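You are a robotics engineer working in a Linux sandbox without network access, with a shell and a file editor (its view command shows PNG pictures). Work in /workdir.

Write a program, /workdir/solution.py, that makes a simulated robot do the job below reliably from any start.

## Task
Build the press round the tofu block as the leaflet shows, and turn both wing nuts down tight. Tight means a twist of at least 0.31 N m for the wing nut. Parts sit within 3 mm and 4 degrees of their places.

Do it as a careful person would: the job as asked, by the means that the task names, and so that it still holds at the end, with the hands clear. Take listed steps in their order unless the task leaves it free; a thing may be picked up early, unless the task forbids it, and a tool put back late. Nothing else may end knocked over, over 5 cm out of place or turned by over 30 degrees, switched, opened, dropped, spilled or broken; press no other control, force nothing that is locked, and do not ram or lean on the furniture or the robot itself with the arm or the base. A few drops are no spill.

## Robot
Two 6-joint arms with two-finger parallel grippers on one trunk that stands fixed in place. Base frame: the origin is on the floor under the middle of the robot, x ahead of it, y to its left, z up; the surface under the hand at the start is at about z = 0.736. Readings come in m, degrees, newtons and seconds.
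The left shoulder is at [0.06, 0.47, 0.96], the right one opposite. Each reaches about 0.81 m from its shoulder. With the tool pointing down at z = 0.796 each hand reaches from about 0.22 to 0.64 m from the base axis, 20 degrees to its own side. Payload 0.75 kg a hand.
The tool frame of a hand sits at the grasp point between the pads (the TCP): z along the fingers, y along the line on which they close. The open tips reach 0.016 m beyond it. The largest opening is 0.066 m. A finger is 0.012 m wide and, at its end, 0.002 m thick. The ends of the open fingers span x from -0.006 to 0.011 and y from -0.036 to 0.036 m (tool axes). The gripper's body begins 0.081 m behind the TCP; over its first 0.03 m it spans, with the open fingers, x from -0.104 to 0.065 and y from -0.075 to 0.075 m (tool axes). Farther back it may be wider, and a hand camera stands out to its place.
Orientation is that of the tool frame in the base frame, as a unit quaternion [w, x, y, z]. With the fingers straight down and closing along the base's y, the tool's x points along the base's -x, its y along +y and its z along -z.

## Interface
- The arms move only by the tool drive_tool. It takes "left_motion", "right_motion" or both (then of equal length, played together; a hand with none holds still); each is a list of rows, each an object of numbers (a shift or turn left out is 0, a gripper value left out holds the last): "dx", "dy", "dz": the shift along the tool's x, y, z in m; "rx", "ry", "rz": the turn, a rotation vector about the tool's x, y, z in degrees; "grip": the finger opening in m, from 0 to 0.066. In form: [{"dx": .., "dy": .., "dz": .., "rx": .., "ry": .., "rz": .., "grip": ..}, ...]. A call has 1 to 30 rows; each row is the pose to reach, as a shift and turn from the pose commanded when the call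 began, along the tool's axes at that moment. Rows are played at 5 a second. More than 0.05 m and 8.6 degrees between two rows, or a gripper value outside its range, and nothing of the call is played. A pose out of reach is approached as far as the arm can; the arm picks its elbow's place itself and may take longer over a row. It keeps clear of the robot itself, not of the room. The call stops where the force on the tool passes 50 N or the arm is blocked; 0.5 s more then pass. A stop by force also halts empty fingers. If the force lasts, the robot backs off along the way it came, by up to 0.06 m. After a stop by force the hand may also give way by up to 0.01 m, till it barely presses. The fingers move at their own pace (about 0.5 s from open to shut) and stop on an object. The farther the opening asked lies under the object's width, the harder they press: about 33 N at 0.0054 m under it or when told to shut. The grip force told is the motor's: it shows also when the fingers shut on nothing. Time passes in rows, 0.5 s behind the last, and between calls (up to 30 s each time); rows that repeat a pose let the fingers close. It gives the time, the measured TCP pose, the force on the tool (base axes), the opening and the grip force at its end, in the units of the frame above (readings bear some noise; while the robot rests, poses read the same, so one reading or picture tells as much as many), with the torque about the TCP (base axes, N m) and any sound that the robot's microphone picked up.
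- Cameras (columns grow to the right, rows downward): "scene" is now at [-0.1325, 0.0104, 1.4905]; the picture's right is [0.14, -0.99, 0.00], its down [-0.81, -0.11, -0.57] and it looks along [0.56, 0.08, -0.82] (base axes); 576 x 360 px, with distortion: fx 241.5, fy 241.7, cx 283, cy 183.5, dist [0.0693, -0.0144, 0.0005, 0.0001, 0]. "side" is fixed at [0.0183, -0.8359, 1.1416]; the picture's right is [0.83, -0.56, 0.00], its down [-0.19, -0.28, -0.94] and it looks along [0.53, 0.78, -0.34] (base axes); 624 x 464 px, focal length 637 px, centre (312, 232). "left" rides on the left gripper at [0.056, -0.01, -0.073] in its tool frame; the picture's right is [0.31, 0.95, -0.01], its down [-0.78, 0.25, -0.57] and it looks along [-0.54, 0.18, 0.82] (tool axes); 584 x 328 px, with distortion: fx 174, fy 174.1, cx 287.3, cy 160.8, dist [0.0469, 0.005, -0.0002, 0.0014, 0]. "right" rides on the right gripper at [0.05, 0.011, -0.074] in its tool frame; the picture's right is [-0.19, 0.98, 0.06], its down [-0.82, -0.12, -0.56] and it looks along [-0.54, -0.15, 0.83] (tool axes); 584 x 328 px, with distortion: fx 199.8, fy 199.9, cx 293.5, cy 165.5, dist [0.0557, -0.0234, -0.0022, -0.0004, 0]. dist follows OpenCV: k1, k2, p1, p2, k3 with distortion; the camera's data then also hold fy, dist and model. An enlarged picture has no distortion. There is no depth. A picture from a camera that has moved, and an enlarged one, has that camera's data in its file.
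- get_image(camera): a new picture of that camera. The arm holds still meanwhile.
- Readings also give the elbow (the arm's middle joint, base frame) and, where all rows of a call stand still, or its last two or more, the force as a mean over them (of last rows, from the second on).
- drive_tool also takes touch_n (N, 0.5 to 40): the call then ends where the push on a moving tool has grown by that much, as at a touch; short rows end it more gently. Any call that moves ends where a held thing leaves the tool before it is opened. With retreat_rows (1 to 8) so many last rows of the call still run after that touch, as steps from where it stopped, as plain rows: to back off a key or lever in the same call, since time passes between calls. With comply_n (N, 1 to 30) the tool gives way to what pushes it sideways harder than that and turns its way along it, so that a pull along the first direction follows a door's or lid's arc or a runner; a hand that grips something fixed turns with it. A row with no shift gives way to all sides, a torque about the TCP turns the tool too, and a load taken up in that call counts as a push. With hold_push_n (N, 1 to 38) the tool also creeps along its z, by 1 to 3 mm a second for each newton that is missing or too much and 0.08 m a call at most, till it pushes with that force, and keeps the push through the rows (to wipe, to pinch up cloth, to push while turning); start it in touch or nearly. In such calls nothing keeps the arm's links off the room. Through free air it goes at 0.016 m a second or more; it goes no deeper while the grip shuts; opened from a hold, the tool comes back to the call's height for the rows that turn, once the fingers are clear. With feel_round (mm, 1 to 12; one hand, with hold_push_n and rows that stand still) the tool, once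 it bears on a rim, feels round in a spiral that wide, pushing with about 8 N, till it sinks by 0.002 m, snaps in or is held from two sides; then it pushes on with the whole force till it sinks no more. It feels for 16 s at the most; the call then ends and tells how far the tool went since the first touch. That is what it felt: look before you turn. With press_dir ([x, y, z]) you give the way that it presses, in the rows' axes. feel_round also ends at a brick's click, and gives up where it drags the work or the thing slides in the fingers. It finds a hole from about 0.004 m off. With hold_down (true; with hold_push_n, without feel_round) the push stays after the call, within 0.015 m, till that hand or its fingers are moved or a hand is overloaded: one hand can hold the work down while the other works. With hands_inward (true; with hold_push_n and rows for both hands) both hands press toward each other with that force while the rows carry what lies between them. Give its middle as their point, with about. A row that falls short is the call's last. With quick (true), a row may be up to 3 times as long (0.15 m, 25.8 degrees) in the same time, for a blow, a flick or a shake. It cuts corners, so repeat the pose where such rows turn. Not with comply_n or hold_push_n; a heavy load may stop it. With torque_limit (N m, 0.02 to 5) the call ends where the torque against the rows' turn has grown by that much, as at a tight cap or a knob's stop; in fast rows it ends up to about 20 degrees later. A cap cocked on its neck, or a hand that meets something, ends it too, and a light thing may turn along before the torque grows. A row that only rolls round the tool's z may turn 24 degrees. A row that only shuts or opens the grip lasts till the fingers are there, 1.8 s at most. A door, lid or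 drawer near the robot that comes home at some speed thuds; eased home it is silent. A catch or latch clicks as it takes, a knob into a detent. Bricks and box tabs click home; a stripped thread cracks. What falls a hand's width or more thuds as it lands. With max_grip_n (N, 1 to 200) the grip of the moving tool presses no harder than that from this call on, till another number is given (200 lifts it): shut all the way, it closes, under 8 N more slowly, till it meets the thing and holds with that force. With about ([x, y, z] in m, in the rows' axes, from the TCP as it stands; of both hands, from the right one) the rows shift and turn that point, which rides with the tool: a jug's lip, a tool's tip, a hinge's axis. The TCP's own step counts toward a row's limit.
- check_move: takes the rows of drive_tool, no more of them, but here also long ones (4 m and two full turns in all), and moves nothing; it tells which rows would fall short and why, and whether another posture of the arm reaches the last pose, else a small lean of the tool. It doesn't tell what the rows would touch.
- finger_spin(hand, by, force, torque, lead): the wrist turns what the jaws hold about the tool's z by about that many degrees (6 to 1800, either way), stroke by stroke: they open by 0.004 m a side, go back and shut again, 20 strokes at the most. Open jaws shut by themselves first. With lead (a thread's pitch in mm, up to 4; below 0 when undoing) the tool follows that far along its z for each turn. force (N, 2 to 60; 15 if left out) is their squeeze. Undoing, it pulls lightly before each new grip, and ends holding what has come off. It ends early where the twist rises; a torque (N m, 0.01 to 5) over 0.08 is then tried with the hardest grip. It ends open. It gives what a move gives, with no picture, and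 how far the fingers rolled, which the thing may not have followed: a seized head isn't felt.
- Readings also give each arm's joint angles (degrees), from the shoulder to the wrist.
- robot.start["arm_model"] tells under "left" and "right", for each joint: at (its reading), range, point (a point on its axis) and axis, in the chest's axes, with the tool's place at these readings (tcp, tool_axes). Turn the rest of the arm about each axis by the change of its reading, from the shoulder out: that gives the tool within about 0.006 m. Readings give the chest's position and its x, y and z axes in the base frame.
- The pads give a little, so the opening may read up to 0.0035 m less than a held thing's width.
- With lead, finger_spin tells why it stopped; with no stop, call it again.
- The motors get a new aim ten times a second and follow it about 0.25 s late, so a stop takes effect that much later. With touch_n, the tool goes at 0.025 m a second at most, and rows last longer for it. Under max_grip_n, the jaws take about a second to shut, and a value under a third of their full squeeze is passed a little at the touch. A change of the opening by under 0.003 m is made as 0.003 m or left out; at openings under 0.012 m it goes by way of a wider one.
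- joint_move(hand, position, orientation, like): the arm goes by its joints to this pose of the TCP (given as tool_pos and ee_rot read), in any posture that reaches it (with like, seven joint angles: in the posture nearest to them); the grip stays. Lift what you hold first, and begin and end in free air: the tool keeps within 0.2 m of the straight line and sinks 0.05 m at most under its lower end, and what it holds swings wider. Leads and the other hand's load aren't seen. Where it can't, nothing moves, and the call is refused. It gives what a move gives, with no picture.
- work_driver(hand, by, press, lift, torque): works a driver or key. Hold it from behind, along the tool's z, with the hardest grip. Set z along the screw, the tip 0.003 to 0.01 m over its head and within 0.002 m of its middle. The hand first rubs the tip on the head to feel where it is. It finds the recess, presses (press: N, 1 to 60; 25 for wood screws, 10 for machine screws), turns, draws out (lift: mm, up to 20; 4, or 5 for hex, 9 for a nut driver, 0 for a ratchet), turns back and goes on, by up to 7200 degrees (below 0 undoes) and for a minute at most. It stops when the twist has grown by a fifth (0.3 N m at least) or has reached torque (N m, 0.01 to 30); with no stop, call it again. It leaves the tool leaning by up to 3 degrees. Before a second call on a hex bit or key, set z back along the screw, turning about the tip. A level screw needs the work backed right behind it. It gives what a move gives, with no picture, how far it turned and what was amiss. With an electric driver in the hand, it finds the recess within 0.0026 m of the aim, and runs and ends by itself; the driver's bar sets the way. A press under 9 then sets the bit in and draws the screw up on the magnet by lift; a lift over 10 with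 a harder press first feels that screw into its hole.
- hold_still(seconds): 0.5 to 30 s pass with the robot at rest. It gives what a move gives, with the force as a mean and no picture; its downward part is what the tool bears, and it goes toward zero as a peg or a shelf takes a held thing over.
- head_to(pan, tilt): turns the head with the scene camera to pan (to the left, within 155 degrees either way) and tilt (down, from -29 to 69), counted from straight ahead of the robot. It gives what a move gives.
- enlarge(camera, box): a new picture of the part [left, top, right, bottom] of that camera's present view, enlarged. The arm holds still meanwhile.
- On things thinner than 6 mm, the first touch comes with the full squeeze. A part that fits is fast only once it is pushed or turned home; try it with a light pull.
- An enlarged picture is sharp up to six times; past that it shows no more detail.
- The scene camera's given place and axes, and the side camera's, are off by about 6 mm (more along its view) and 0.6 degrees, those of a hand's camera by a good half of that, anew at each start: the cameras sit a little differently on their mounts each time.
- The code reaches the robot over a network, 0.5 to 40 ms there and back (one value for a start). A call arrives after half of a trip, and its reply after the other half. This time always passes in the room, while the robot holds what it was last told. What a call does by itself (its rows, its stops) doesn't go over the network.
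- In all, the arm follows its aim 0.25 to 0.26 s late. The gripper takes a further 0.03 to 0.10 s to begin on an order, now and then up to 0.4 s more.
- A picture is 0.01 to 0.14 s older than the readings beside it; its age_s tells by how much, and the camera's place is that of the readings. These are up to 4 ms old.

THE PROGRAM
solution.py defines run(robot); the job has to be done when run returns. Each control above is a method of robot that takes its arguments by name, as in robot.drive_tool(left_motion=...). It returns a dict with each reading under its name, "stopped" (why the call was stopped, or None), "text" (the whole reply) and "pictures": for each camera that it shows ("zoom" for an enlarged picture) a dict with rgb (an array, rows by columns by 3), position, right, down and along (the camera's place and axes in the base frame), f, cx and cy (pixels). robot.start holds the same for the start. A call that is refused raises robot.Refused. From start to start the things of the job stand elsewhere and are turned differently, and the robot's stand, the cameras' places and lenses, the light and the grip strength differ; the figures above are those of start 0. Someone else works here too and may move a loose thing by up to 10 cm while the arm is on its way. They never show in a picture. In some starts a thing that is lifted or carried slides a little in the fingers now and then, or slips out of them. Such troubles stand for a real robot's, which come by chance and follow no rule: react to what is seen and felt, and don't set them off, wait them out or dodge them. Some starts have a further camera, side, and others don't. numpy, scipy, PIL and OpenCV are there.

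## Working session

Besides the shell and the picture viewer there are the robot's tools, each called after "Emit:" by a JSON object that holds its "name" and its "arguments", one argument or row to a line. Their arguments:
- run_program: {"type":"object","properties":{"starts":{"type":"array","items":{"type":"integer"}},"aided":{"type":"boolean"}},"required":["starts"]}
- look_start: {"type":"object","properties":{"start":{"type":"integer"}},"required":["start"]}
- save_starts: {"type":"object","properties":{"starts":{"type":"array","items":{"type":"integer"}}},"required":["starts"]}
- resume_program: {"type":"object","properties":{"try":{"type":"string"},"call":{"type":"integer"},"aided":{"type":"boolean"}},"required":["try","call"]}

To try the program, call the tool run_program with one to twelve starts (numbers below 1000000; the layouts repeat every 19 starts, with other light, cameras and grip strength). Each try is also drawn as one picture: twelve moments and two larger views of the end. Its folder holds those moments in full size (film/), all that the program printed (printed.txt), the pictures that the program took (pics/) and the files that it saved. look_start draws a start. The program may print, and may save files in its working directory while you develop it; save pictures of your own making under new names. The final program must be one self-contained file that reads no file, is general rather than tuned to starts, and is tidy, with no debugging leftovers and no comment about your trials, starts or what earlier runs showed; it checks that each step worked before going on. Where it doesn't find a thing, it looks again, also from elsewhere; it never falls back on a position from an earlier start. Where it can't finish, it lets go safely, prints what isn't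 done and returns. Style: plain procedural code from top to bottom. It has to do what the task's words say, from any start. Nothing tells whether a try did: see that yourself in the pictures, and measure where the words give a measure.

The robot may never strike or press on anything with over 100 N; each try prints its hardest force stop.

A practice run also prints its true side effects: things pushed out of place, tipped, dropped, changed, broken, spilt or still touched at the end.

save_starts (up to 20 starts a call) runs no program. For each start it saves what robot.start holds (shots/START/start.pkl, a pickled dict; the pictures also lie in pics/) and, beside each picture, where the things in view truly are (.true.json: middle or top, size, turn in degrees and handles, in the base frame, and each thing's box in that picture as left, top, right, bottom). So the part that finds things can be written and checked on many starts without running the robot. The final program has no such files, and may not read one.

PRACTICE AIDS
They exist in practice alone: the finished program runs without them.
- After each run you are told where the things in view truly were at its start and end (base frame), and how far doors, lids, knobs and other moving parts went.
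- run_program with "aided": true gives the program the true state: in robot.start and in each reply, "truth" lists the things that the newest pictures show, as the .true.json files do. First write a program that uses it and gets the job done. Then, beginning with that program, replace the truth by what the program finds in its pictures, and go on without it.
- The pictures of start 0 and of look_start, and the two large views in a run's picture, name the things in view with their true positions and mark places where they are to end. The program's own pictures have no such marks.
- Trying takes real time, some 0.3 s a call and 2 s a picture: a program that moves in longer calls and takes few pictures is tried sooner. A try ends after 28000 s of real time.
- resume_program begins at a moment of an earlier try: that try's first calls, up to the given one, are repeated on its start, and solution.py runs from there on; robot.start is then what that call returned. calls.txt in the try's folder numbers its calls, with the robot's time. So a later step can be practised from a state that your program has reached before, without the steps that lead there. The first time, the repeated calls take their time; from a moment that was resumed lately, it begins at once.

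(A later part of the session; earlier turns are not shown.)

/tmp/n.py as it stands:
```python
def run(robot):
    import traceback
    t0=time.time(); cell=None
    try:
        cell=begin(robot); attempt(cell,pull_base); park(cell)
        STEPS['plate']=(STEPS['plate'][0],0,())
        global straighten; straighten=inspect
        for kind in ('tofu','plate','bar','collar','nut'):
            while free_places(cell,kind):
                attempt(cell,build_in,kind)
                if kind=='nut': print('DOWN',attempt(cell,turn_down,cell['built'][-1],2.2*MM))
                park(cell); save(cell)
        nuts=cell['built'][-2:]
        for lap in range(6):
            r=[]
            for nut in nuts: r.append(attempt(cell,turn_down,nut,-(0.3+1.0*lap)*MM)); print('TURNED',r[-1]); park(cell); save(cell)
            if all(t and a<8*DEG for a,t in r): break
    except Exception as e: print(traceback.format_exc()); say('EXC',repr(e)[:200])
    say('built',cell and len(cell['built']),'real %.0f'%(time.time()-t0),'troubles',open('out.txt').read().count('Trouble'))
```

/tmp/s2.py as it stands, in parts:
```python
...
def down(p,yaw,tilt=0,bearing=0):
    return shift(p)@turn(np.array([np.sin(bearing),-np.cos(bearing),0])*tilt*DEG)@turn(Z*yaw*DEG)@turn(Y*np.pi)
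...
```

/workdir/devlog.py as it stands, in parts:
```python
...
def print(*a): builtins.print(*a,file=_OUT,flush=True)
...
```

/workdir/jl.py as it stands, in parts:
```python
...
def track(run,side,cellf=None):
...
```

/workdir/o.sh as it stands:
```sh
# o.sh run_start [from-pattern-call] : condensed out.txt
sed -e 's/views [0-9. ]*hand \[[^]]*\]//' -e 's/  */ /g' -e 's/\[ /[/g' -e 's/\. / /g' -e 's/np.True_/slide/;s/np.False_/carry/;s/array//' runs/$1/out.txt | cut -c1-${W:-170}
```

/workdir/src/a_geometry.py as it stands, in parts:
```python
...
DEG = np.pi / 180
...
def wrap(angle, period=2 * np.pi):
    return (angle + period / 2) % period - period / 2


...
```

```bash
cd /workdir && cat > nl.sh <<'E'
W=900 ./o.sh $1 | awk "/$2/,0" | grep "NUT\|stroke\|TURNED\|DOWN\|Trouble\|STOP\|TRUE" | sed 's/TRUE.*|cb/cb/;s/np.float64//' | awk '/stroke/{ printf "[%s %s %s] ", (NF>9?$(NF-2):""),(NF>9?$(NF-1):""),$NF; next} /NUT/{printf "%s ", $3; y=$NF; next} {print substr($0,1,90), y}'
E
chmod +x nl.sh; ./nl.sh 024_start5 "PLAN nut"; echo; ./nl.sh 024_start7 "PLAN nut" | head -30; grep TRUE runs/024_start8/out.txt | sed 's/TRUE.*|cb/cb/' | tail -7
```

```text
7.02 7.00 7.24 [  181:-0.01] 6.30 [  179:0.01] 5.91 [  181:0.01] 5.16 [  180:0.01] 4.65 [  180:0.02] 3.40 [  180:0.01] 3.35 [  179:0.02] 2.29 [  182:0.01] 1.62 [  179:0.00] DOWN ((28.291787174828084), carry) 89.6
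 cb 0 1 41 |pc 0 -103 55 |pc -1 105 55 |wn 0 -104 71 89.6
6.97 6.55 7.06 [  183:0.02] 6.50 [  180:0.00] 5.87 [  179:0.04] 5.30 [  181:0.04] 4.65 [  179:0.06] 3.86 [  180:-0.01] 3.26 [  180:0.06] 2.39 [  180:-0.01] 1.65 [  180:0.04] DOWN ((28.28306052856811), carry) 85.0
 cb 1 1 41 |pc -10 -103 55 |pc 10 104 55 |wn -10 -104 71 |wn 10 104 71 85.0
1.67 0.75 [165:-0.01 170:0.01 175:0.06] 0.51 [171:0.05 176:0.05 181:0.02] 0.13 [170:-0.03 175:-0.01 180:-0.03] -0.75 [171:0.04 176:0.04 181:0.04] TURNED ((12.487830798019427), carry) 84.5
 cb 1 -1 39 |pc -9 -104 53 |pc 10 103 54 |wn -10 -104 69 |wn 10 104 71 84.5
1.52 1.68 [174:0.04 180:0.06 181:0.04] 0.77 [170:-0.01 175:0.04 180:0.03] 0.49 [171:0.03 176:0.05 180:0.05] -0.41 [155:0.32 156:0.36 157:0.46] TURNED ((12.171926203408455), slide) 84.6
 cb 1 -1 41 |pc -10 -104 55 |pc 11 103 55 |wn -11 -103 70 |wn 11 104 70 84.6
0.13 -0.08 [  5:0.45] TURNED ((0.09075712110370517), slide) 83.9
 cb 1 -1 41 |pc -10 -104 55 |pc 11 103 55 |wn -11 -103 70 |wn 11 104 70 83.9
-0.42 0.02  [1200] STOP drive_tool stopped in row 2 (left hand): the held thing left the tool; the co 84.2
 [1201] STOP joint_move stopped (left hand): the held thing left the tool; the commanded p 84.2
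Trouble: stopped in row 2 (left hand): the held thing left the tool; the commanded pose is 84.2
-0.22 0.24 [  4:0.48] TURNED ((0.0715584993317675), slide) 82.7
 cb 1 -1 41 |pc -13 -104 55 |pc 13 103 55 |wn -14 -103 70 |wn 13 103 70 82.7

7.98 8.18 8.03 [  183:0.00] 7.38 [  180:0.07] 6.92 [  181:0.03] 6.06 [  179:0.08] 5.51 [  180:0.06] 4.82 [  181:0.00] 4.04 [  180:0.05] 3.50 [  180:0.03] 2.96 [  181:0.04] 1.91 [  180:0.04] DOWN ((31.4857397059777), carry) 90.4
 cb 0 -1 41 |pc 0 106 56 |pc 1 -107 56 |wn 1 -107 73 90.4
8.69 8.92 8.87 [  185:0.00] 8.01 [  180:0.05] 7.41 [  180:0.03] 6.72 [  180:0.04] 6.17 [  179:0.03] 5.20 [  179:0.02] 4.76 [  180:0.02] 4.06 [  181:0.04] 3.50 [  179:0.02] 2.83 [  180:0.05] 2.09 [  180:0.04] DOWN ((34.59242577452761), carry) 85.1
 cb -1 -1 41 |pc 12 105 56 |pc -12 -106 56 |wn -12 -105 73 |wn 12 106 72 85.1
1.87 1.53 [163:0.03 168:0.04 172:0.05] 1.12 [174:0.04 180:0.02 181:0.05] 0.57 [169:0.03 174:0.07 179:0.06] -0.09 [170:0.01 174:0.03 179:0.01] -0.64 [174:0.02 179:0.06 181:0.04] TURNED ((15.55611962302546), carry) 80.2
 cb 0 -1 41 |pc 19 104 56 |pc -19 -105 54 |wn -20 -104 69 |wn 19 105 72 80.2
1.86 1.50 [164:0.02 169:0.03 174:0.08] Trouble: a nut is not on its rod. 79.8
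1.14 0.93 [172:0.06 177:0.05 180:0.02] 0.48 [173:0.03 178:0.08 179:-0.01] Trouble: a nut is not on its rod. 75.9
0.44 -0.07 [171:0.03 176:0.00 179:0.01] -0.56 [173:0.04 178:0.08 180:0.02] TURNED ((6.265732014659642), carry) 73.1
 cb 0 -1 39 |pc 32 102 53 |pc -32 -101 54 |wn -32 -101 69 |wn 33 102 69 73.1
-0.58 -0.95 [166:0.06 171:0.37 172:0.36] -0.27  [1488] STOP drive_tool stopped in row 2 (right hand): the held thing left the tool; the c 70.0
Trouble: stopped in row 2 (right hand): the held thing left the tool; the commanded pose i 70.0
Trouble: a nut is not on its rod. 70.0
Trouble: a nut is not on its rod. 70.0
Trouble: a nut is not on its rod. 70.0
Trouble: a nut is not on its rod. 70.0
 for nut in nuts: r.append(attempt(cell,turn_down,nut,-(0.3+1.0*lap)*MM)); print('TURNED', 70.0
   cb 1 0 40 |pc 5 103 54 |pc -6 -102 54
   cb 1 0 40 |pc 7 103 54 |pc -7 -102 54 |wn -7 -103 70
   cb -1 -1 40 |pc 8 102 54 |pc -9 -103 54 |wn 8 103 70 |wn -9 -103 70
   cb -1 -2 40 |pc 10 102 55 |pc -10 -103 53 |wn 10 102 70 |wn -11 -103 68
   cb -1 -1 40 |pc 11 103 54 |pc -11 -102 54 |wn 11 103 69 |wn -11 -102 69
   cb -1 -1 40 |pc 11 103 54 |pc -11 -102 54 |wn 11 103 69 |wn -11 -102 69
   cb -1 -1 40 |pc 11 103 54 |pc -11 -102 54 |wn 11 103 69 |wn -11 -102 69
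```

```bash
cd /workdir && cat > /tmp/a.py <<'E'
from t13 import *
from jl import track
for run,side,a,b in (('024_start5','left',1196,1203),('024_start7','right',1474,1489),('024_start5','left',700,722)):
  for n,rows,q,cm,r in track('runs/'+run,side):
    if a<=n<=b: print(n,rows,'J6 %.1f'%(q[5]/DEG),(wrap(cm-q)/DEG).round(1),'w %.1f f %.0f'%(r[side+'_width']*1000,r[side+'_gripper_force']),r[side+'_contact_force'],r[side+'_ft_torque'][2],(np.array(r[side+'_tool_pos'])*1000).round(1))
E
PYTHONPATH=$PYTHONPATH:/workdir python /tmp/a.py | sed 's/\([0-9]\.[0-9]\)0/\1/g; s/  */ /g'; ./o.sh 024_start7 | grep -B2 "not on its rod" | head -8
```

```text
1196 2 J6 -33.3 [-0.2 -1.1 0.5 0.1 -0.4 1.1] w 41.3 f 33 [2.2, -2.9, 4.2] 0.48 [ 368.4 73.9 892.4]
1197 2 J6 -32.3 [-0.2 -1.1 0.5 -0.1 -0.3 1.6] w 41.3 f 33 [2.0, -0.6, 1.8] 0.51 [ 368.3 74.1 892.5]
1198 2 J6 -30.5 [-0.2 -1.1 0.5 -0.0 -0.5 1.3] w 41.1 f 32 [-1.1, -1.1, 1.0] 0.4 [ 367.8 74.3 892.6]
1199 2 J6 -28.5 [-0.2 -1.1 0.5 -0.1 -0.4 0.8] w 40.6 f 30 [1.9, -2.2, 1.2] 0.12 [ 367.3 74.5 892.5]
1200 2 J6 -22.5 [-0.3 -1.0 0.1 -0.3 -0.6 -0.2] w 26.7 f 33 [-1.6, 1.9, 0.5] -0.14 [ 366.4 77.5 891.2]
1201 0 J6 -22.5 [-0.3 -1.5 -0.0 -0.3 -0.2 -0.1] w 0.0 f 26 [1.7, -1.9, 0.4] 0.04 [ 371.1 81.0 891.1]
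1203 4 J6 -22.6 [-0.3 -1.5 0.0 -0.7 -0.5 0.0] w 13.0 f 0 [0.5, 1.0, -0.8] 0.0 [ 371.7 82.6 890.9]
1474 6 J6 -15.2 [ 0.4 -1.8 -0.4 -0.2 -0.1 0.1] w 65.9 f 0 [1.9, 1.9, -1.9] -0.05 [ 327.8 -130.7 906.2]
1475 4 J6 -15.2 [ 0.3 -1.8 -0.4 -0.0 -0.1 0.1] w 42.2 f 33 [1.5, 1.7, -0.1] -0.07 [ 327.7 -130.7 906.2]
1476 2 J6 -11.2 [-0.2 -1.7 -0.4 0.1 0.0 1.1] w 42.2 f 33 [1.7, 2.3, 0.1] 0.46 [ 324.7 -128.7 906.4]
1477 2 J6 -9.8 [-0.2 -1.7 -0.4 -0.0 0.0 1.2] w 42.2 f 33 [0.0, 1.1, -0.1] 0.44 [ 324.2 -128.8 906.5]
1478 2 J6 -8.5 [-0.2 -1.8 -0.4 -0.1 0.1 1.4] w 42.2 f 33 [-0.2, 1.1, -0.4] 0.4 [ 323.2 -128.6 906.2]
1479 2 J6 -6.8 [-0.3 -1.7 -0.4 -0.1 0.1 1.2] w 42.2 f 33 [0.6, 2.8, -1.0] 0.41 [ 322.5 -128.2 906.5]
1480 2 J6 -5.5 [-0.3 -1.8 -0.3 -0.1 0.1 1.4] w 42.2 f 32 [0.3, 1.2, -1.5] 0.45 [ 322.1 -128.1 906.5]
1481 2 J6 -3.7 [-0.3 -1.7 -0.4 -0.2 0.1 1.1] w 42.2 f 33 [0.8, 2.5, -0.4] 0.42 [ 321.4 -128.0 906.8]
1482 2 J6 -2.3 [-0.3 -1.7 -0.4 -0.1 0.1 1.2] w 42.2 f 33 [1.6, 3.2, -0.4] 0.41 [ 321.0 -127.8 906.8]
1483 2 J6 -1.1 [-0.3 -1.8 -0.4 -0.1 0.1 1.5] w 42.2 f 33 [0.7, 2.4, 0.2] 0.47 [ 320.7 -127.8 906.4]
1484 2 J6 0.5 [-0.3 -1.8 -0.4 -0.2 0.1 1.4] w 42.2 f 33 [0.6, 3.0, 0.3] 0.44 [ 320.3 -127.7 906.5]
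1485 2 J6 2.3 [-0.3 -1.8 -0.4 -0.0 0.1 1.1] w 42.0 f 32 [1.4, 2.5, -0.3] 0.32 [ 319.9 -127.6 906.5]
1486 2 J6 3.8 [-0.3 -1.8 -0.4 -0.1 -0.0 1.1] w 41.6 f 31 [0.7, 2.1, 0.5] 0.22 [ 319.4 -127.9 906.5]
1487 2 J6 5.2 [-0.3 -1.7 -0.4 0.0 0.1 1.2] w 41.6 f 31 [0.7, 0.4, 0.5] 0.25 [ 319.3 -127.9 906.7]
1488 2 J6 7.9 [ 0.1 -1.6 -0.3 0.3 -0.8 0.0] w 3.2 f 34 [1.0, -0.9, 0.5] -0.01 [ 320.6 -132.6 908.0]
700 4 J6 167.2 [ 0.1 -1.0 -0.3 -0.1 -0.2 0.0] w 65.9 f 0 [-0.7, 0.4, -0.3] 0.0 [ 361.1 69.9 897.6]
701 23 J6 -18.3 [ 0.1 -1.0 -0.3 -0.0 -0.3 -0.5] w 65.9 f 0 [-3.3, 2.6, -1.0] -0.08 [ 361.8 69.6 897.9]
702 2 J6 -13.2 [ 0.1 -1.0 -0.3 -0.0 -0.1 0.4] w 65.9 f 0 [-1.9, 0.7, 0.1] 0.1 [ 362.3 68.8 897.9]
706 6 J6 -12.5 [ 0.1 -0.7 -0.6 -0.0 -0.2 0.2] w 65.9 f 0 [-4.1, 4.3, -0.6] 0.06 [ 361.8 69.1 898.2]
707 4 J6 -12.5 [ 0.1 -0.7 -0.6 -0.1 -0.2 0.2] w 41.3 f 32 [-4.1, 4.9, 0.3] 0.0 [ 362.0 69.3 898.1]
708 9 J6 47.4 [ 0.2 -0.8 -0.4 -0.0 -0.6 0.3] w 41.3 f 33 [-2.3, 0.9, 1.4] 0.05 [ 361.3 68.7 897.9]
709 9 J6 107.1 [ 0.3 -0.8 -0.4 -0.2 -0.6 0.6] w 41.3 f 33 [-2.7, 3.0, 1.1] 0.12 [ 360.7 69.1 897.9]
710 9 J6 167.1 [ 0.1 -0.9 -0.2 -0.1 -0.8 0.6] w 41.3 f 33 [-2.3, 3.2, -0.6] 0.12 [ 361.9 70.4 897.6]
711 2 J6 167.1 [ 0.1 -0.9 -0.2 -0.1 -0.4 0.0] w 41.3 f 33 [-4.4, 4.9, 0.2] -0.05 [ 361.9 70.5 897.6]
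712 4 J6 167.1 [ 0.1 -0.9 -0.2 -0.2 -0.4 0.0] w 65.9 f 0 [-2.0, 4.1, -0.7] -0.01 [ 362.1 70.7 897.6]
713 23 J6 -18.1 [ 0.1 -1.0 -0.2 -0.0 -0.2 -0.7] w 65.9 f 0 [-0.3, 0.5, 1.2] -0.02 [ 362.9 70.1 897.5]
714 2 J6 -12.8 [ 0.1 -1.0 -0.2 0.1 -0.3 0.0] w 65.9 f 0 [0.6, -0.8, 1.2] 0.04 [ 362.7 69.6 897.5]
718 5 J6 -12.8 [ 0.1 -0.6 -0.2 0.1 -0.7 0.0] w 65.9 f 0 [-2.6, 2.2, 0.3] 0.04 [ 362.9 69.4 897.7]
719 4 J6 -12.8 [ 0.1 -0.6 -0.2 0.0 -0.6 0.0] w 41.3 f 33 [-2.4, 2.4, 1.3] 0.05 [ 363.4 69.2 897.7]
720 9 J6 46.5 [ 0.2 -0.8 -0.1 -0.1 -0.6 0.7] w 41.3 f 33 [-4.3, 4.4, 0.8] 0.09 [ 363.2 68.9 897.4]
721 9 J6 106.9 [ 0.1 -0.8 0.0 -0.1 -0.5 0.3] w 41.3 f 34 [-1.8, 2.1, 0.5] 0.11 [ 364.3 69.4 897.1]
722 9 J6 166.8 [ 0.1 -0.8 -0.2 -0.1 -0.3 0.4] w 41.4 f 33 [-0.8, 2.2, 4.2] 0.05 [ 364.7 70.3 896.6]
 [1183] look nut m 0.35/188 moved [-0.4 -0.2 -5.1 0 0 4.9]
 [1183] look nut m 0.29/224 moved [-1.6 0.7 4.3 0 0 -12.1]
Trouble: a nut is not on its rod.
--
 [1300] look nut m 0.33/197 moved [-0.4 0.1 -3.9 0 0 3.9]
 [1300] look nut m 0.20/229 moved [-1 0.9 2 0 0 35 ]
Trouble: a nut is not on its rod.
--
```

```bash
cd /workdir
W=150 ./o.sh 024_start2 | grep -v "centre\|sink\|grip \|NUT\|stroke\|INSPECT\|look nut m 0.9" | awk '/DOWN/,0' | head -14; W=150 ./o.sh 024_start2 | grep -B3 "Trouble" | head -12;  for s in 1 5 7 8; do echo == $s; W=130 ./o.sh 024_start$s | grep -v "centre\|sink\|grip \|NUT\|stroke\|INSPECT\|look" | grep -A3 "DRAG\|Trouble: [^a]" | grep -v "^--" | head -16; done; python -c "
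import pickle; print(pickle.load(open('shots/0/start.pkl','rb'))['arm_model']['right']['range'])"
```

```text
DOWN (np.float64(18.929841067130496), carry)
 TRUE base [0.351, -0.033, 0.799] -89.0 |tb 0 -1 -22 |pp 0 -2 14 |cb 0 -1 39 |pc -1 98 52 |pc 1 -99 52 |wn 1 -100 68
 checkpoint 554
PLAN nut 4.9 right at [0 0 6.] tilt -40 lean -13 w15 o41 (carry, ([-271.1, 431.6, 0 , 0 , 0 , 90 ]))
 [559] look nut m 0.00/170 moved [-0 -0 0 0 0 -0.]
 [559] look nut m 0.01/121 moved [-3.1 -0.8 0 0 0 0.6]
Trouble: the nut is not where it was.
 review nut 0.00 [0 0 0.] LOST wide side 0.81 [-0 -0.1 0.5]
 search nut [('0.76', ([771., 131., 736.])), ('0.66', array([784., 123., 736.]))]
Trouble: no hand can take the nut where it is.
 review wide side 0.81 [0 0 -0.] nut 0.76 [-0.1 0 0.3]
Trouble: no hand can take the nut where it is.
 review wide side 0.81 [-0 0 0.] nut 0.74 [-0.1 -0 0.5]
Trouble: no hand can take the nut where it is.
 centre [0 -2.1 34 -0 0 0.1] 2.1
 centre [0 -2.1 34 -0 0 0.1] 2.1
 centre [-0.4 -2 34.1 -0 -0.1 0.3] 2.1
Trouble: the fingers did not get round the bar.
--
 centre [0.3 -4.3 6.9 1.8 -0.8 0 ] 4.0
 centre [0.3 -4.2 6.6 2.3 -1 -0 ] 3.8
 centre [0.3 -4.2 6.6 2.3 -1 -0 ] 3.8
Trouble: the fingers did not get round the bar.
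--
 centre [0.8 -2.7 3.5 2.7 -0 0.8] 2.4
 centre [0.7 -2.9 3.6 3 -0.1 0.8] 2.4
== 1
Trouble: the fingers did not get round the tofu.
 review
PLAN tofu 0.7 right at [0 0 13.] tilt 12 lean 0 w54 o66 
 pick miss [-0.2 0.7 2.5 0.4 -0.2 0.1] opening 47.800000000000004 of 54.016785570152855
Trouble: stopped in row 6 (right hand): the held thing left the tool; the commanded pose is now the measured one.
The plate could not be put away: it has left the fingers.
 opened 13.0
 review dish 0.91 [5.2 -17.1 0.1]
PLAN bar 11.3 left DRAG 
 dragged [1.1 0.1 -0.8 -0.4 -1.3 0 ] [8.0, -1.9, 1.3]
 review wide side 0.88 [-0.3 -0.2 0 ] bar 1.00 [22.7 1.1 11.3]
PLAN bar 11.0 left DRAG 
 dragged [4 -1.3 -0.9 -0.1 -1.8 0.3] [7.0, -3.4, 3.3]
 review wide side 0.98 [-2.9 0.2 2.1] wide side 0.62 [0 0 0.] LOST bar 0.74 [0 0 0.] LOST collar 0.13 [0 0 0.] LOST
 search wide side [('0.83', ([636., 147., 736.])), ('0.83', array([636., 147., 736.]))]
Trouble: no hand can take the collar where it is.
== 5
PLAN plate 11.3 right DRAG 
 dragged [5.3 2.2 0.5 0.5 -1.6 -0.1] [6.4, 1.4, 1.0]
 review plate 0.98 [27 -3.3 -23.5]
PLAN plate 6.2 right at [0 0 25.] tilt 34 lean -15 w24 o40 (carry, ([-71.6, -172 , 0 , 0 , 0 , 15 ]))
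Trouble: stopped in row 2 (left hand): the held thing left the tool; the commanded pose is now the measured one.
 opened 13.0
 review
TURNED (np.float64(0.0715584993317675), slide)
== 7
Trouble: the tofu has slid in the fingers.
The tofu could not be put away: the tofu can't be stood anywhere.
 opened 55.199999999999996
 review dish 0.40 [0 0 0.] LOST
Trouble: the fingers did not get round the tofu.
 review
PLAN tofu 1.8 right at [0 0 12.] tilt 24 lean -7 w52 o66 
 pick miss [0.1 -0.1 1 0.2 0.2 0.1] opening 46.6 of 51.82551066426236
Trouble: the tofu sits badly in the fingers.
The tofu could not be put away: the tofu can't be stood anywhere.
 opened 54.199999999999996
 review
PLAN bar 11.4 left DRAG 
 dragged [5.3 0 -1 -0.5 -1 -0 ] [7.2, -2.6, 2.5]
 review wide side 0.58 [0 0 0.] LOST bar 0.95 [27.6 -2.4 12 ]
 search wide side [('0.65', ([657., 239., 736.])), ('0.54', array([627., 182., 736.]))]
== 8
PLAN bar 10.4 left DRAG 
 dragged [4.7 -5.5 -1.8 -0.4 -1.4 -0.7] [7.9, -3.2, 2.2]
 review bar 1.00 [9.7 -6.3 2.1]
PLAN bar 4.7 left at [108 0 9.] tilt -12 lean -7 w28 o54 (slide, ([-44.5, 285.6, 0 , 0 , 0 , 0 ]))
Trouble: the collar is not where it was.
 review collar 0.00 [0 0 0.] LOST
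 search collar [('1.00', ([471., 346., 736.])), ('0.98', array([471., 346., 736.]))]
PLAN collar 0.0 left at [0 0 4.] tilt -0 lean 0 w21 o47 
Trouble: the nut sits badly in the fingers.
 opened 65.9
 review
PLAN nut 4.6 right at [0 0 6.] tilt 32 lean 11 w16 o42 (carry, ([-375.6, 625 , 0 , 0 , 0 , 15 ]))
[[-175.0, 175.0], [-104.0, 70.0], [0.0, 0.0], [2.0, 178.0], [-175.0, 175.0], [-105.0, 126.0], [-175.0, 175.0]]
```

```bash
cd /workdir && W=120 ./o.sh 024_start7 | awk '/PLAN tofu|PLAN dish/,/PLACED tofu/' | grep -v "grip " | uniq | head -60; echo; W=120 ./o.sh 024_start1 | grep -B14 "did not get round the tofu" | uniq
```

```text
PLAN tofu 2.1 right at [0 0 19.] tilt 24 lean -7 w52 o66 
 [55] look tofu m 0.94/170 moved [-0.3 0.4 0 0 0 -0.2]
 centre [0.6 -0.3 2.1 -0.5 -0.3 -0 ] 0.8
 sink 1.3 [-1 0.3 -0.7 -0.3 0.2 -0.2]
 centre [-1 0.3 -0.7 -0.3 0.2 -0.2] 1.1
 pick miss [1 -0.3 0.7 0.3 -0.2 0.2] opening 47.699999999999996 of 51.82551066426236
 [69] look tofu m 0.32/173 moved [0.1 0.8 -0.8 2.6 -0.9 -2.6]
 [69] look tofu m 0.77/162 moved [-1.3 0.7 -14.7 -8.3 -9.3 -5.4]
Trouble: the tofu has slid in the fingers.
 [78] look tofu m 0.84/156 moved [1.8 0.1 -1.6 1.7 0.7 1.3]
 [78] look tofu m 0.85/157 moved [1.9 0.1 -1.7 1.8 1 1.3]
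The tofu could not be put away: the tofu can't be stood anywhere.
 opened 55.199999999999996
 review dish 0.40 [0 0 0.] LOST
 search tofu [('0.97', ([635., -121., 740.])), ('0.97', array([635., -121., 740.]))]
PLAN tofu 1.8 right at [0 0 12.] tilt 24 lean -7 w52 o66 
 [88] look tofu m 0.93/173 moved [-0.2 0.4 0 0 0 0.1]
 centre [-0.3 0.5 -1.1 0.1 -0.2 -0 ] 0.6
 sink 4.0 [-0.3 0.2 2.7 -0.2 -0 0.2]
 sink 1.7 [-1 -0.8 -0.8 -0.4 0.3 0.1]
 centre [-1 -0.8 -0.8 -0.4 0.3 0.1] 1.5
 centre [-1.2 -0.7 -1.8 -0.4 0.3 0.2] 1.6
 centre [0.4 -0.1 -6.2 -0.3 0.2 -0.2] 0.5
Trouble: the fingers did not get round the tofu.
 review
PLAN tofu 1.8 right at [0 0 12.] tilt 24 lean -7 w52 o66 
 [104] look tofu m 0.94/166 moved [-0.2 0.4 0 0 0 0.2]
 centre [-0.5 -0.3 -0.3 -0.4 0.3 -0.4] 0.8
 sink 2.8 [0.1 0.2 3.8 -0.3 -0.1 -0.1]
 sink 0.6 [-0.1 0.1 -1 -0.2 -0.2 -0.1]
 centre [-0.1 0.1 -1 -0.2 -0.2 -0.1] 0.1
 pick miss [0.1 -0.1 1 0.2 0.2 0.1] opening 46.6 of 51.82551066426236
 [119] look tofu m 0.94/167 moved [0.8 1.6 -7.8 -1.5 -6 -2.8]
Trouble: the tofu sits badly in the fingers.
 [128] look tofu m 0.89/168 moved [0.1 0 -0.1 0 -0.6 -0.1]
The tofu could not be put away: the tofu can't be stood anywhere.
 opened 54.199999999999996
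 review
 search tofu [('0.99', ([646., -120., 740.])), ('0.99', array([646., -120., 740.]))]
PLAN tofu 4.5 right at [0 0 19.] tilt 42 lean -7 w52 o66 (slide, ([-90.6, -55.3, 0 , 0 , 0 , -15 ]))
 [138] look tofu m 0.93/162 moved [0 0.3 0 0 0 0.1]
 centre [1 -0.8 -0.1 -0 0.1 -0.5] 1.6
 centre [0.5 -0.9 -0.2 -0.1 0.2 -0.4] 1.3
 sink 2.2 [-0.2 -0.3 3.1 0.2 -0 0.1]
 sink -0.0 [-0.9 -0.4 1 0.2 0.2 0 ]
 centre [-0.9 -0.4 1 0.2 0.2 0 ] 1.0
 pick miss [0.9 0.4 -1 -0.2 -0.2 -0 ] opening 46.6 of 51.82551066426236
 opened 65.9
 review tofu 0.99 [1.6 0.8 -4.3]
PLAN tofu 0.0 right at [0 0 12.] tilt 0 lean 0 w52 o66 
 [160] look tofu m 0.99/154 moved [0.6 0.8 0 0 0 -0.3]
 centre [0.4 1.9 0.3 0.3 -0.1 -0.1] 2.1
 centre [0.6 1 -0.2 0 -0.2 0 ] 1.3
 sink 4.0 [-1.5 -0.5 1.9 -0.2 0 0.1]
 sink 0.9 [0 0.5 1 -0 -0.3 0.1]
 centre [0 0.5 1 -0 -0.3 0.1] 0.6
 pick miss [-0 -0.5 -1 0 0.3 -0.1] opening 44.5 of 51.82551066426236
 [174] look tofu m 0.98/161 moved [1 -0.4 0 0.1 0.2 0 ]
 aim (0, 0, 26, 0) 0.0
 [177] look tofu m 0.97/161 moved [0.2 0.1 0.1 0.1 -0.6 -0 ]

 centre [1.3 1 5.8 -0.2 -0.4 0.6] 1.7
 centre [-0.3 0.6 5.2 -0.3 -0 0.7] 0.8
 sink -0.7 [0.9 0.4 0.4 -0.3 -0 0.2]
 centre [0.9 0.4 0.4 -0.3 -0 0.2] 0.9
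 pick miss [-0.9 -0.4 -0.4 0.3 0 -0.2] opening 4.199999999999999 of 2.97
 opened 29.3
 review tofu 0.99 [10.8 -0.3 -3.2] dish 0.90 [7 -1.7 -7.9]
PLAN tofu 0.7 right at [0 0 13.] tilt 12 lean 0 w54 o66 
 [74] look tofu m 0.98/164 moved [0.1 0 0 0 0 0.3]
 centre [-0.6 0.4 -0.6 -0.2 0 0.1] 0.8
 sink 1.4 [-1.9 -2.8 -0.9 -0.7 0.9 0.3]
 centre [-1.9 -2.8 -0.9 -0.7 0.9 0.3] 3.7
 centre [-1.6 -2.4 -5.9 -0.4 0.8 -0.1] 3.1
 centre [-0.3 -0.1 -4.4 0.1 0.5 -0.1] 0.4
Trouble: the fingers did not get round the tofu.
```

```bash
cd /workdir && python jl.py 024_start1 right 75 79 | sed 's/  */ /g'; python jl.py 024_start7 right 89 94| sed 's/  */ /g'; W=120 ./o.sh 024_start2 | awk '/PLAN bar/,/pick miss/' | grep -v centre | head -24
```

```text
75 5 dc [-0.58 0.71 -1.16 0.03 0.25] dq [-0.04 0.87 -0.86 -0.08 0.45] c-q [-0.38 -0.10 -2.15 0.19 0.86 -0.20]
76 6 dc [-0.13 -0.00 -0.49 0.04 0.17] dq [-0.07 0.13 -0.91 -0.02 0.67] c-q [-0.44 -0.22 -1.72 0.25 0.36 -0.23]
77 11 dc [-0.00 1.92 2.20 -0.29 -3.43] dq [-0.15 2.56 0.24 -0.08 -2.73] c-q [-0.29 -0.86 0.24 0.04 -0.34 0.10]
78 5 dc [-0.00 0.46 -0.00 0.55 0.75] dq [-0.06 0.20 0.49 0.18 0.39] c-q [-0.23 -0.60 -0.26 0.41 0.02 0.32]
79 3 dc [ 0.00 0.00 0.00 0.28 -0.80] dq [-0.03 0.12 0.74 0.22 -1.17] c-q [-0.19 -0.73 -0.99 0.47 0.39 0.18]
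89 5 dc [ 0.00 -1.62 -0.00 -0.19 -0.63] dq [-0.00 -0.09 0.23 -0.00 -0.87] c-q [ 0.22 -2.29 -0.62 -0.12 -0.08 -0.06]
90 11 dc [-0.00 4.01 0.01 0.50 -2.25] dq [ 0.04 2.18 0.32 0.18 -2.27] c-q [ 0.18 -0.47 -0.93 0.20 -0.06 -0.06]
91 5 dc [-0.00 0.11 0.00 -0.22 -0.18] dq [-0.00 0.53 -0.43 -0.00 0.15] c-q [ 0.18 -0.89 -0.50 -0.02 -0.38 0.47]
92 5 dc [-0.00 0.44 0.00 0.02 0.02] dq [-0.03 0.25 0.08 -0.10 0.00] c-q [ 0.21 -0.71 -0.58 0.10 -0.36 0.35]
93 3 dc [ 0.00 0.00 0.00 0.19 -0.25] dq [ 0.02 0.08 0.02 0.00 -0.06] c-q [ 0.19 -0.79 -0.60 0.29 -0.55 0.24]
94 3 dc [ 0.00 -0.00 0.00 0.05 -0.20] dq [ 0.00 0.00 0.00 0.00 0.00] c-q [ 0.19 -0.79 -0.60 0.34 -0.75 0.18]
PLAN bar 12.0 left DRAG 
 [125] look bar m 0.98/190 moved [-0.1 0.1 0 0 0 0.1]
 sink 4.4 [0.9 0.9 6.2 -0 -0.3 0.3]
 sink 2.2 [-1.7 0.8 2.2 0.1 0.3 -0.3]
 sink -0.0 [0.5 -0.1 2.1 -0.4 -0.3 -0.2]
 sink -2.2 [-0.1 0.4 -0.4 -0.3 -0.1 -0.1]
 sink -4.4 [1.4 -0.4 0.1 -0.4 -0.5 -0.2]
 dragged [4.6 -3.3 -1 -1 -1.1 -0.4] [8.4, -4.1, 0.5]
 review wide side 0.79 [3.9 5.8 2.2] bar 0.97 [13.9 -5.7 4.5] dish 0.99 [-2.9 -0.6 -0.5]
PLAN bar 2.7 left at [43 0 9.] tilt -24 lean -7 w27 o53 
 [141] look bar m 0.95/138 moved [0 0.1 0 0 0 0.1]
 sink 33.9 [-8 -3.2 33.7 1 1.3 -1.2]
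 sink 31.7 [0.1 -2.3 34.2 -0 -0.4 -0.3]
 sink 29.5 [0.1 -2.1 34.1 -0 -0.1 0.1]
Trouble: the fingers did not get round the bar.
 review wide side 0.95 [-8.2 -1.5 3 ] bar 0.98 [5.1 -0.2 2.7]
PLAN bar 11.5 left DRAG 
 [165] look bar m 0.97/128 moved [1.4 -0.3 0 0 0 -0.3]
 sink 7.2 [-2.4 -0.7 2.4 0.8 1 -0.1]
 sink 1.3 [0.8 -1 2.3 0.7 -0 0.2]
 sink -0.9 [1.1 -1 2.2 1 -0.1 0 ]
 dragged [-2.3 2.7 -11 1.7 1 0.3] [6.1, -2.3, -3.6]
 review wide side 0.70 [0 0 0.] LOST bar 0.52 [0 0 0.] LOST
 search wide side [('0.60', ([636., 163., 736.])), ('0.60', array([627., 192., 736.]))]
```

```bash
cd /workdir && ls && wc -l src/*.py
```

```text
ba.py
build.py
dev.py
devlog.py
ed.py
jd.py
jl.py
m.py
mont.py
nl.sh
o.sh
pics
runs
shots
sim.py
solution.py
src
start0
t1.py
t10.py
t11.py
t12.py
t13.py
t14.py
t15.py
t16.py
t17.py
t2.py
t3.py
t4.py
t5.py
t6.py
t7.py
t8.py
t9.py
   103 src/a_geometry.py
   232 src/b_shapes.py
   287 src/c_vision.py
    74 src/d_search.py
   100 src/e_kinematics.py
   204 src/f_motion.py
   306 src/g_look.py
   273 src/h_plan.py
   155 src/i_steps.py
    63 src/j_base.py
   212 src/k_build.py
   104 src/l_nuts.py
    38 src/n_run.py
  2151 total
```

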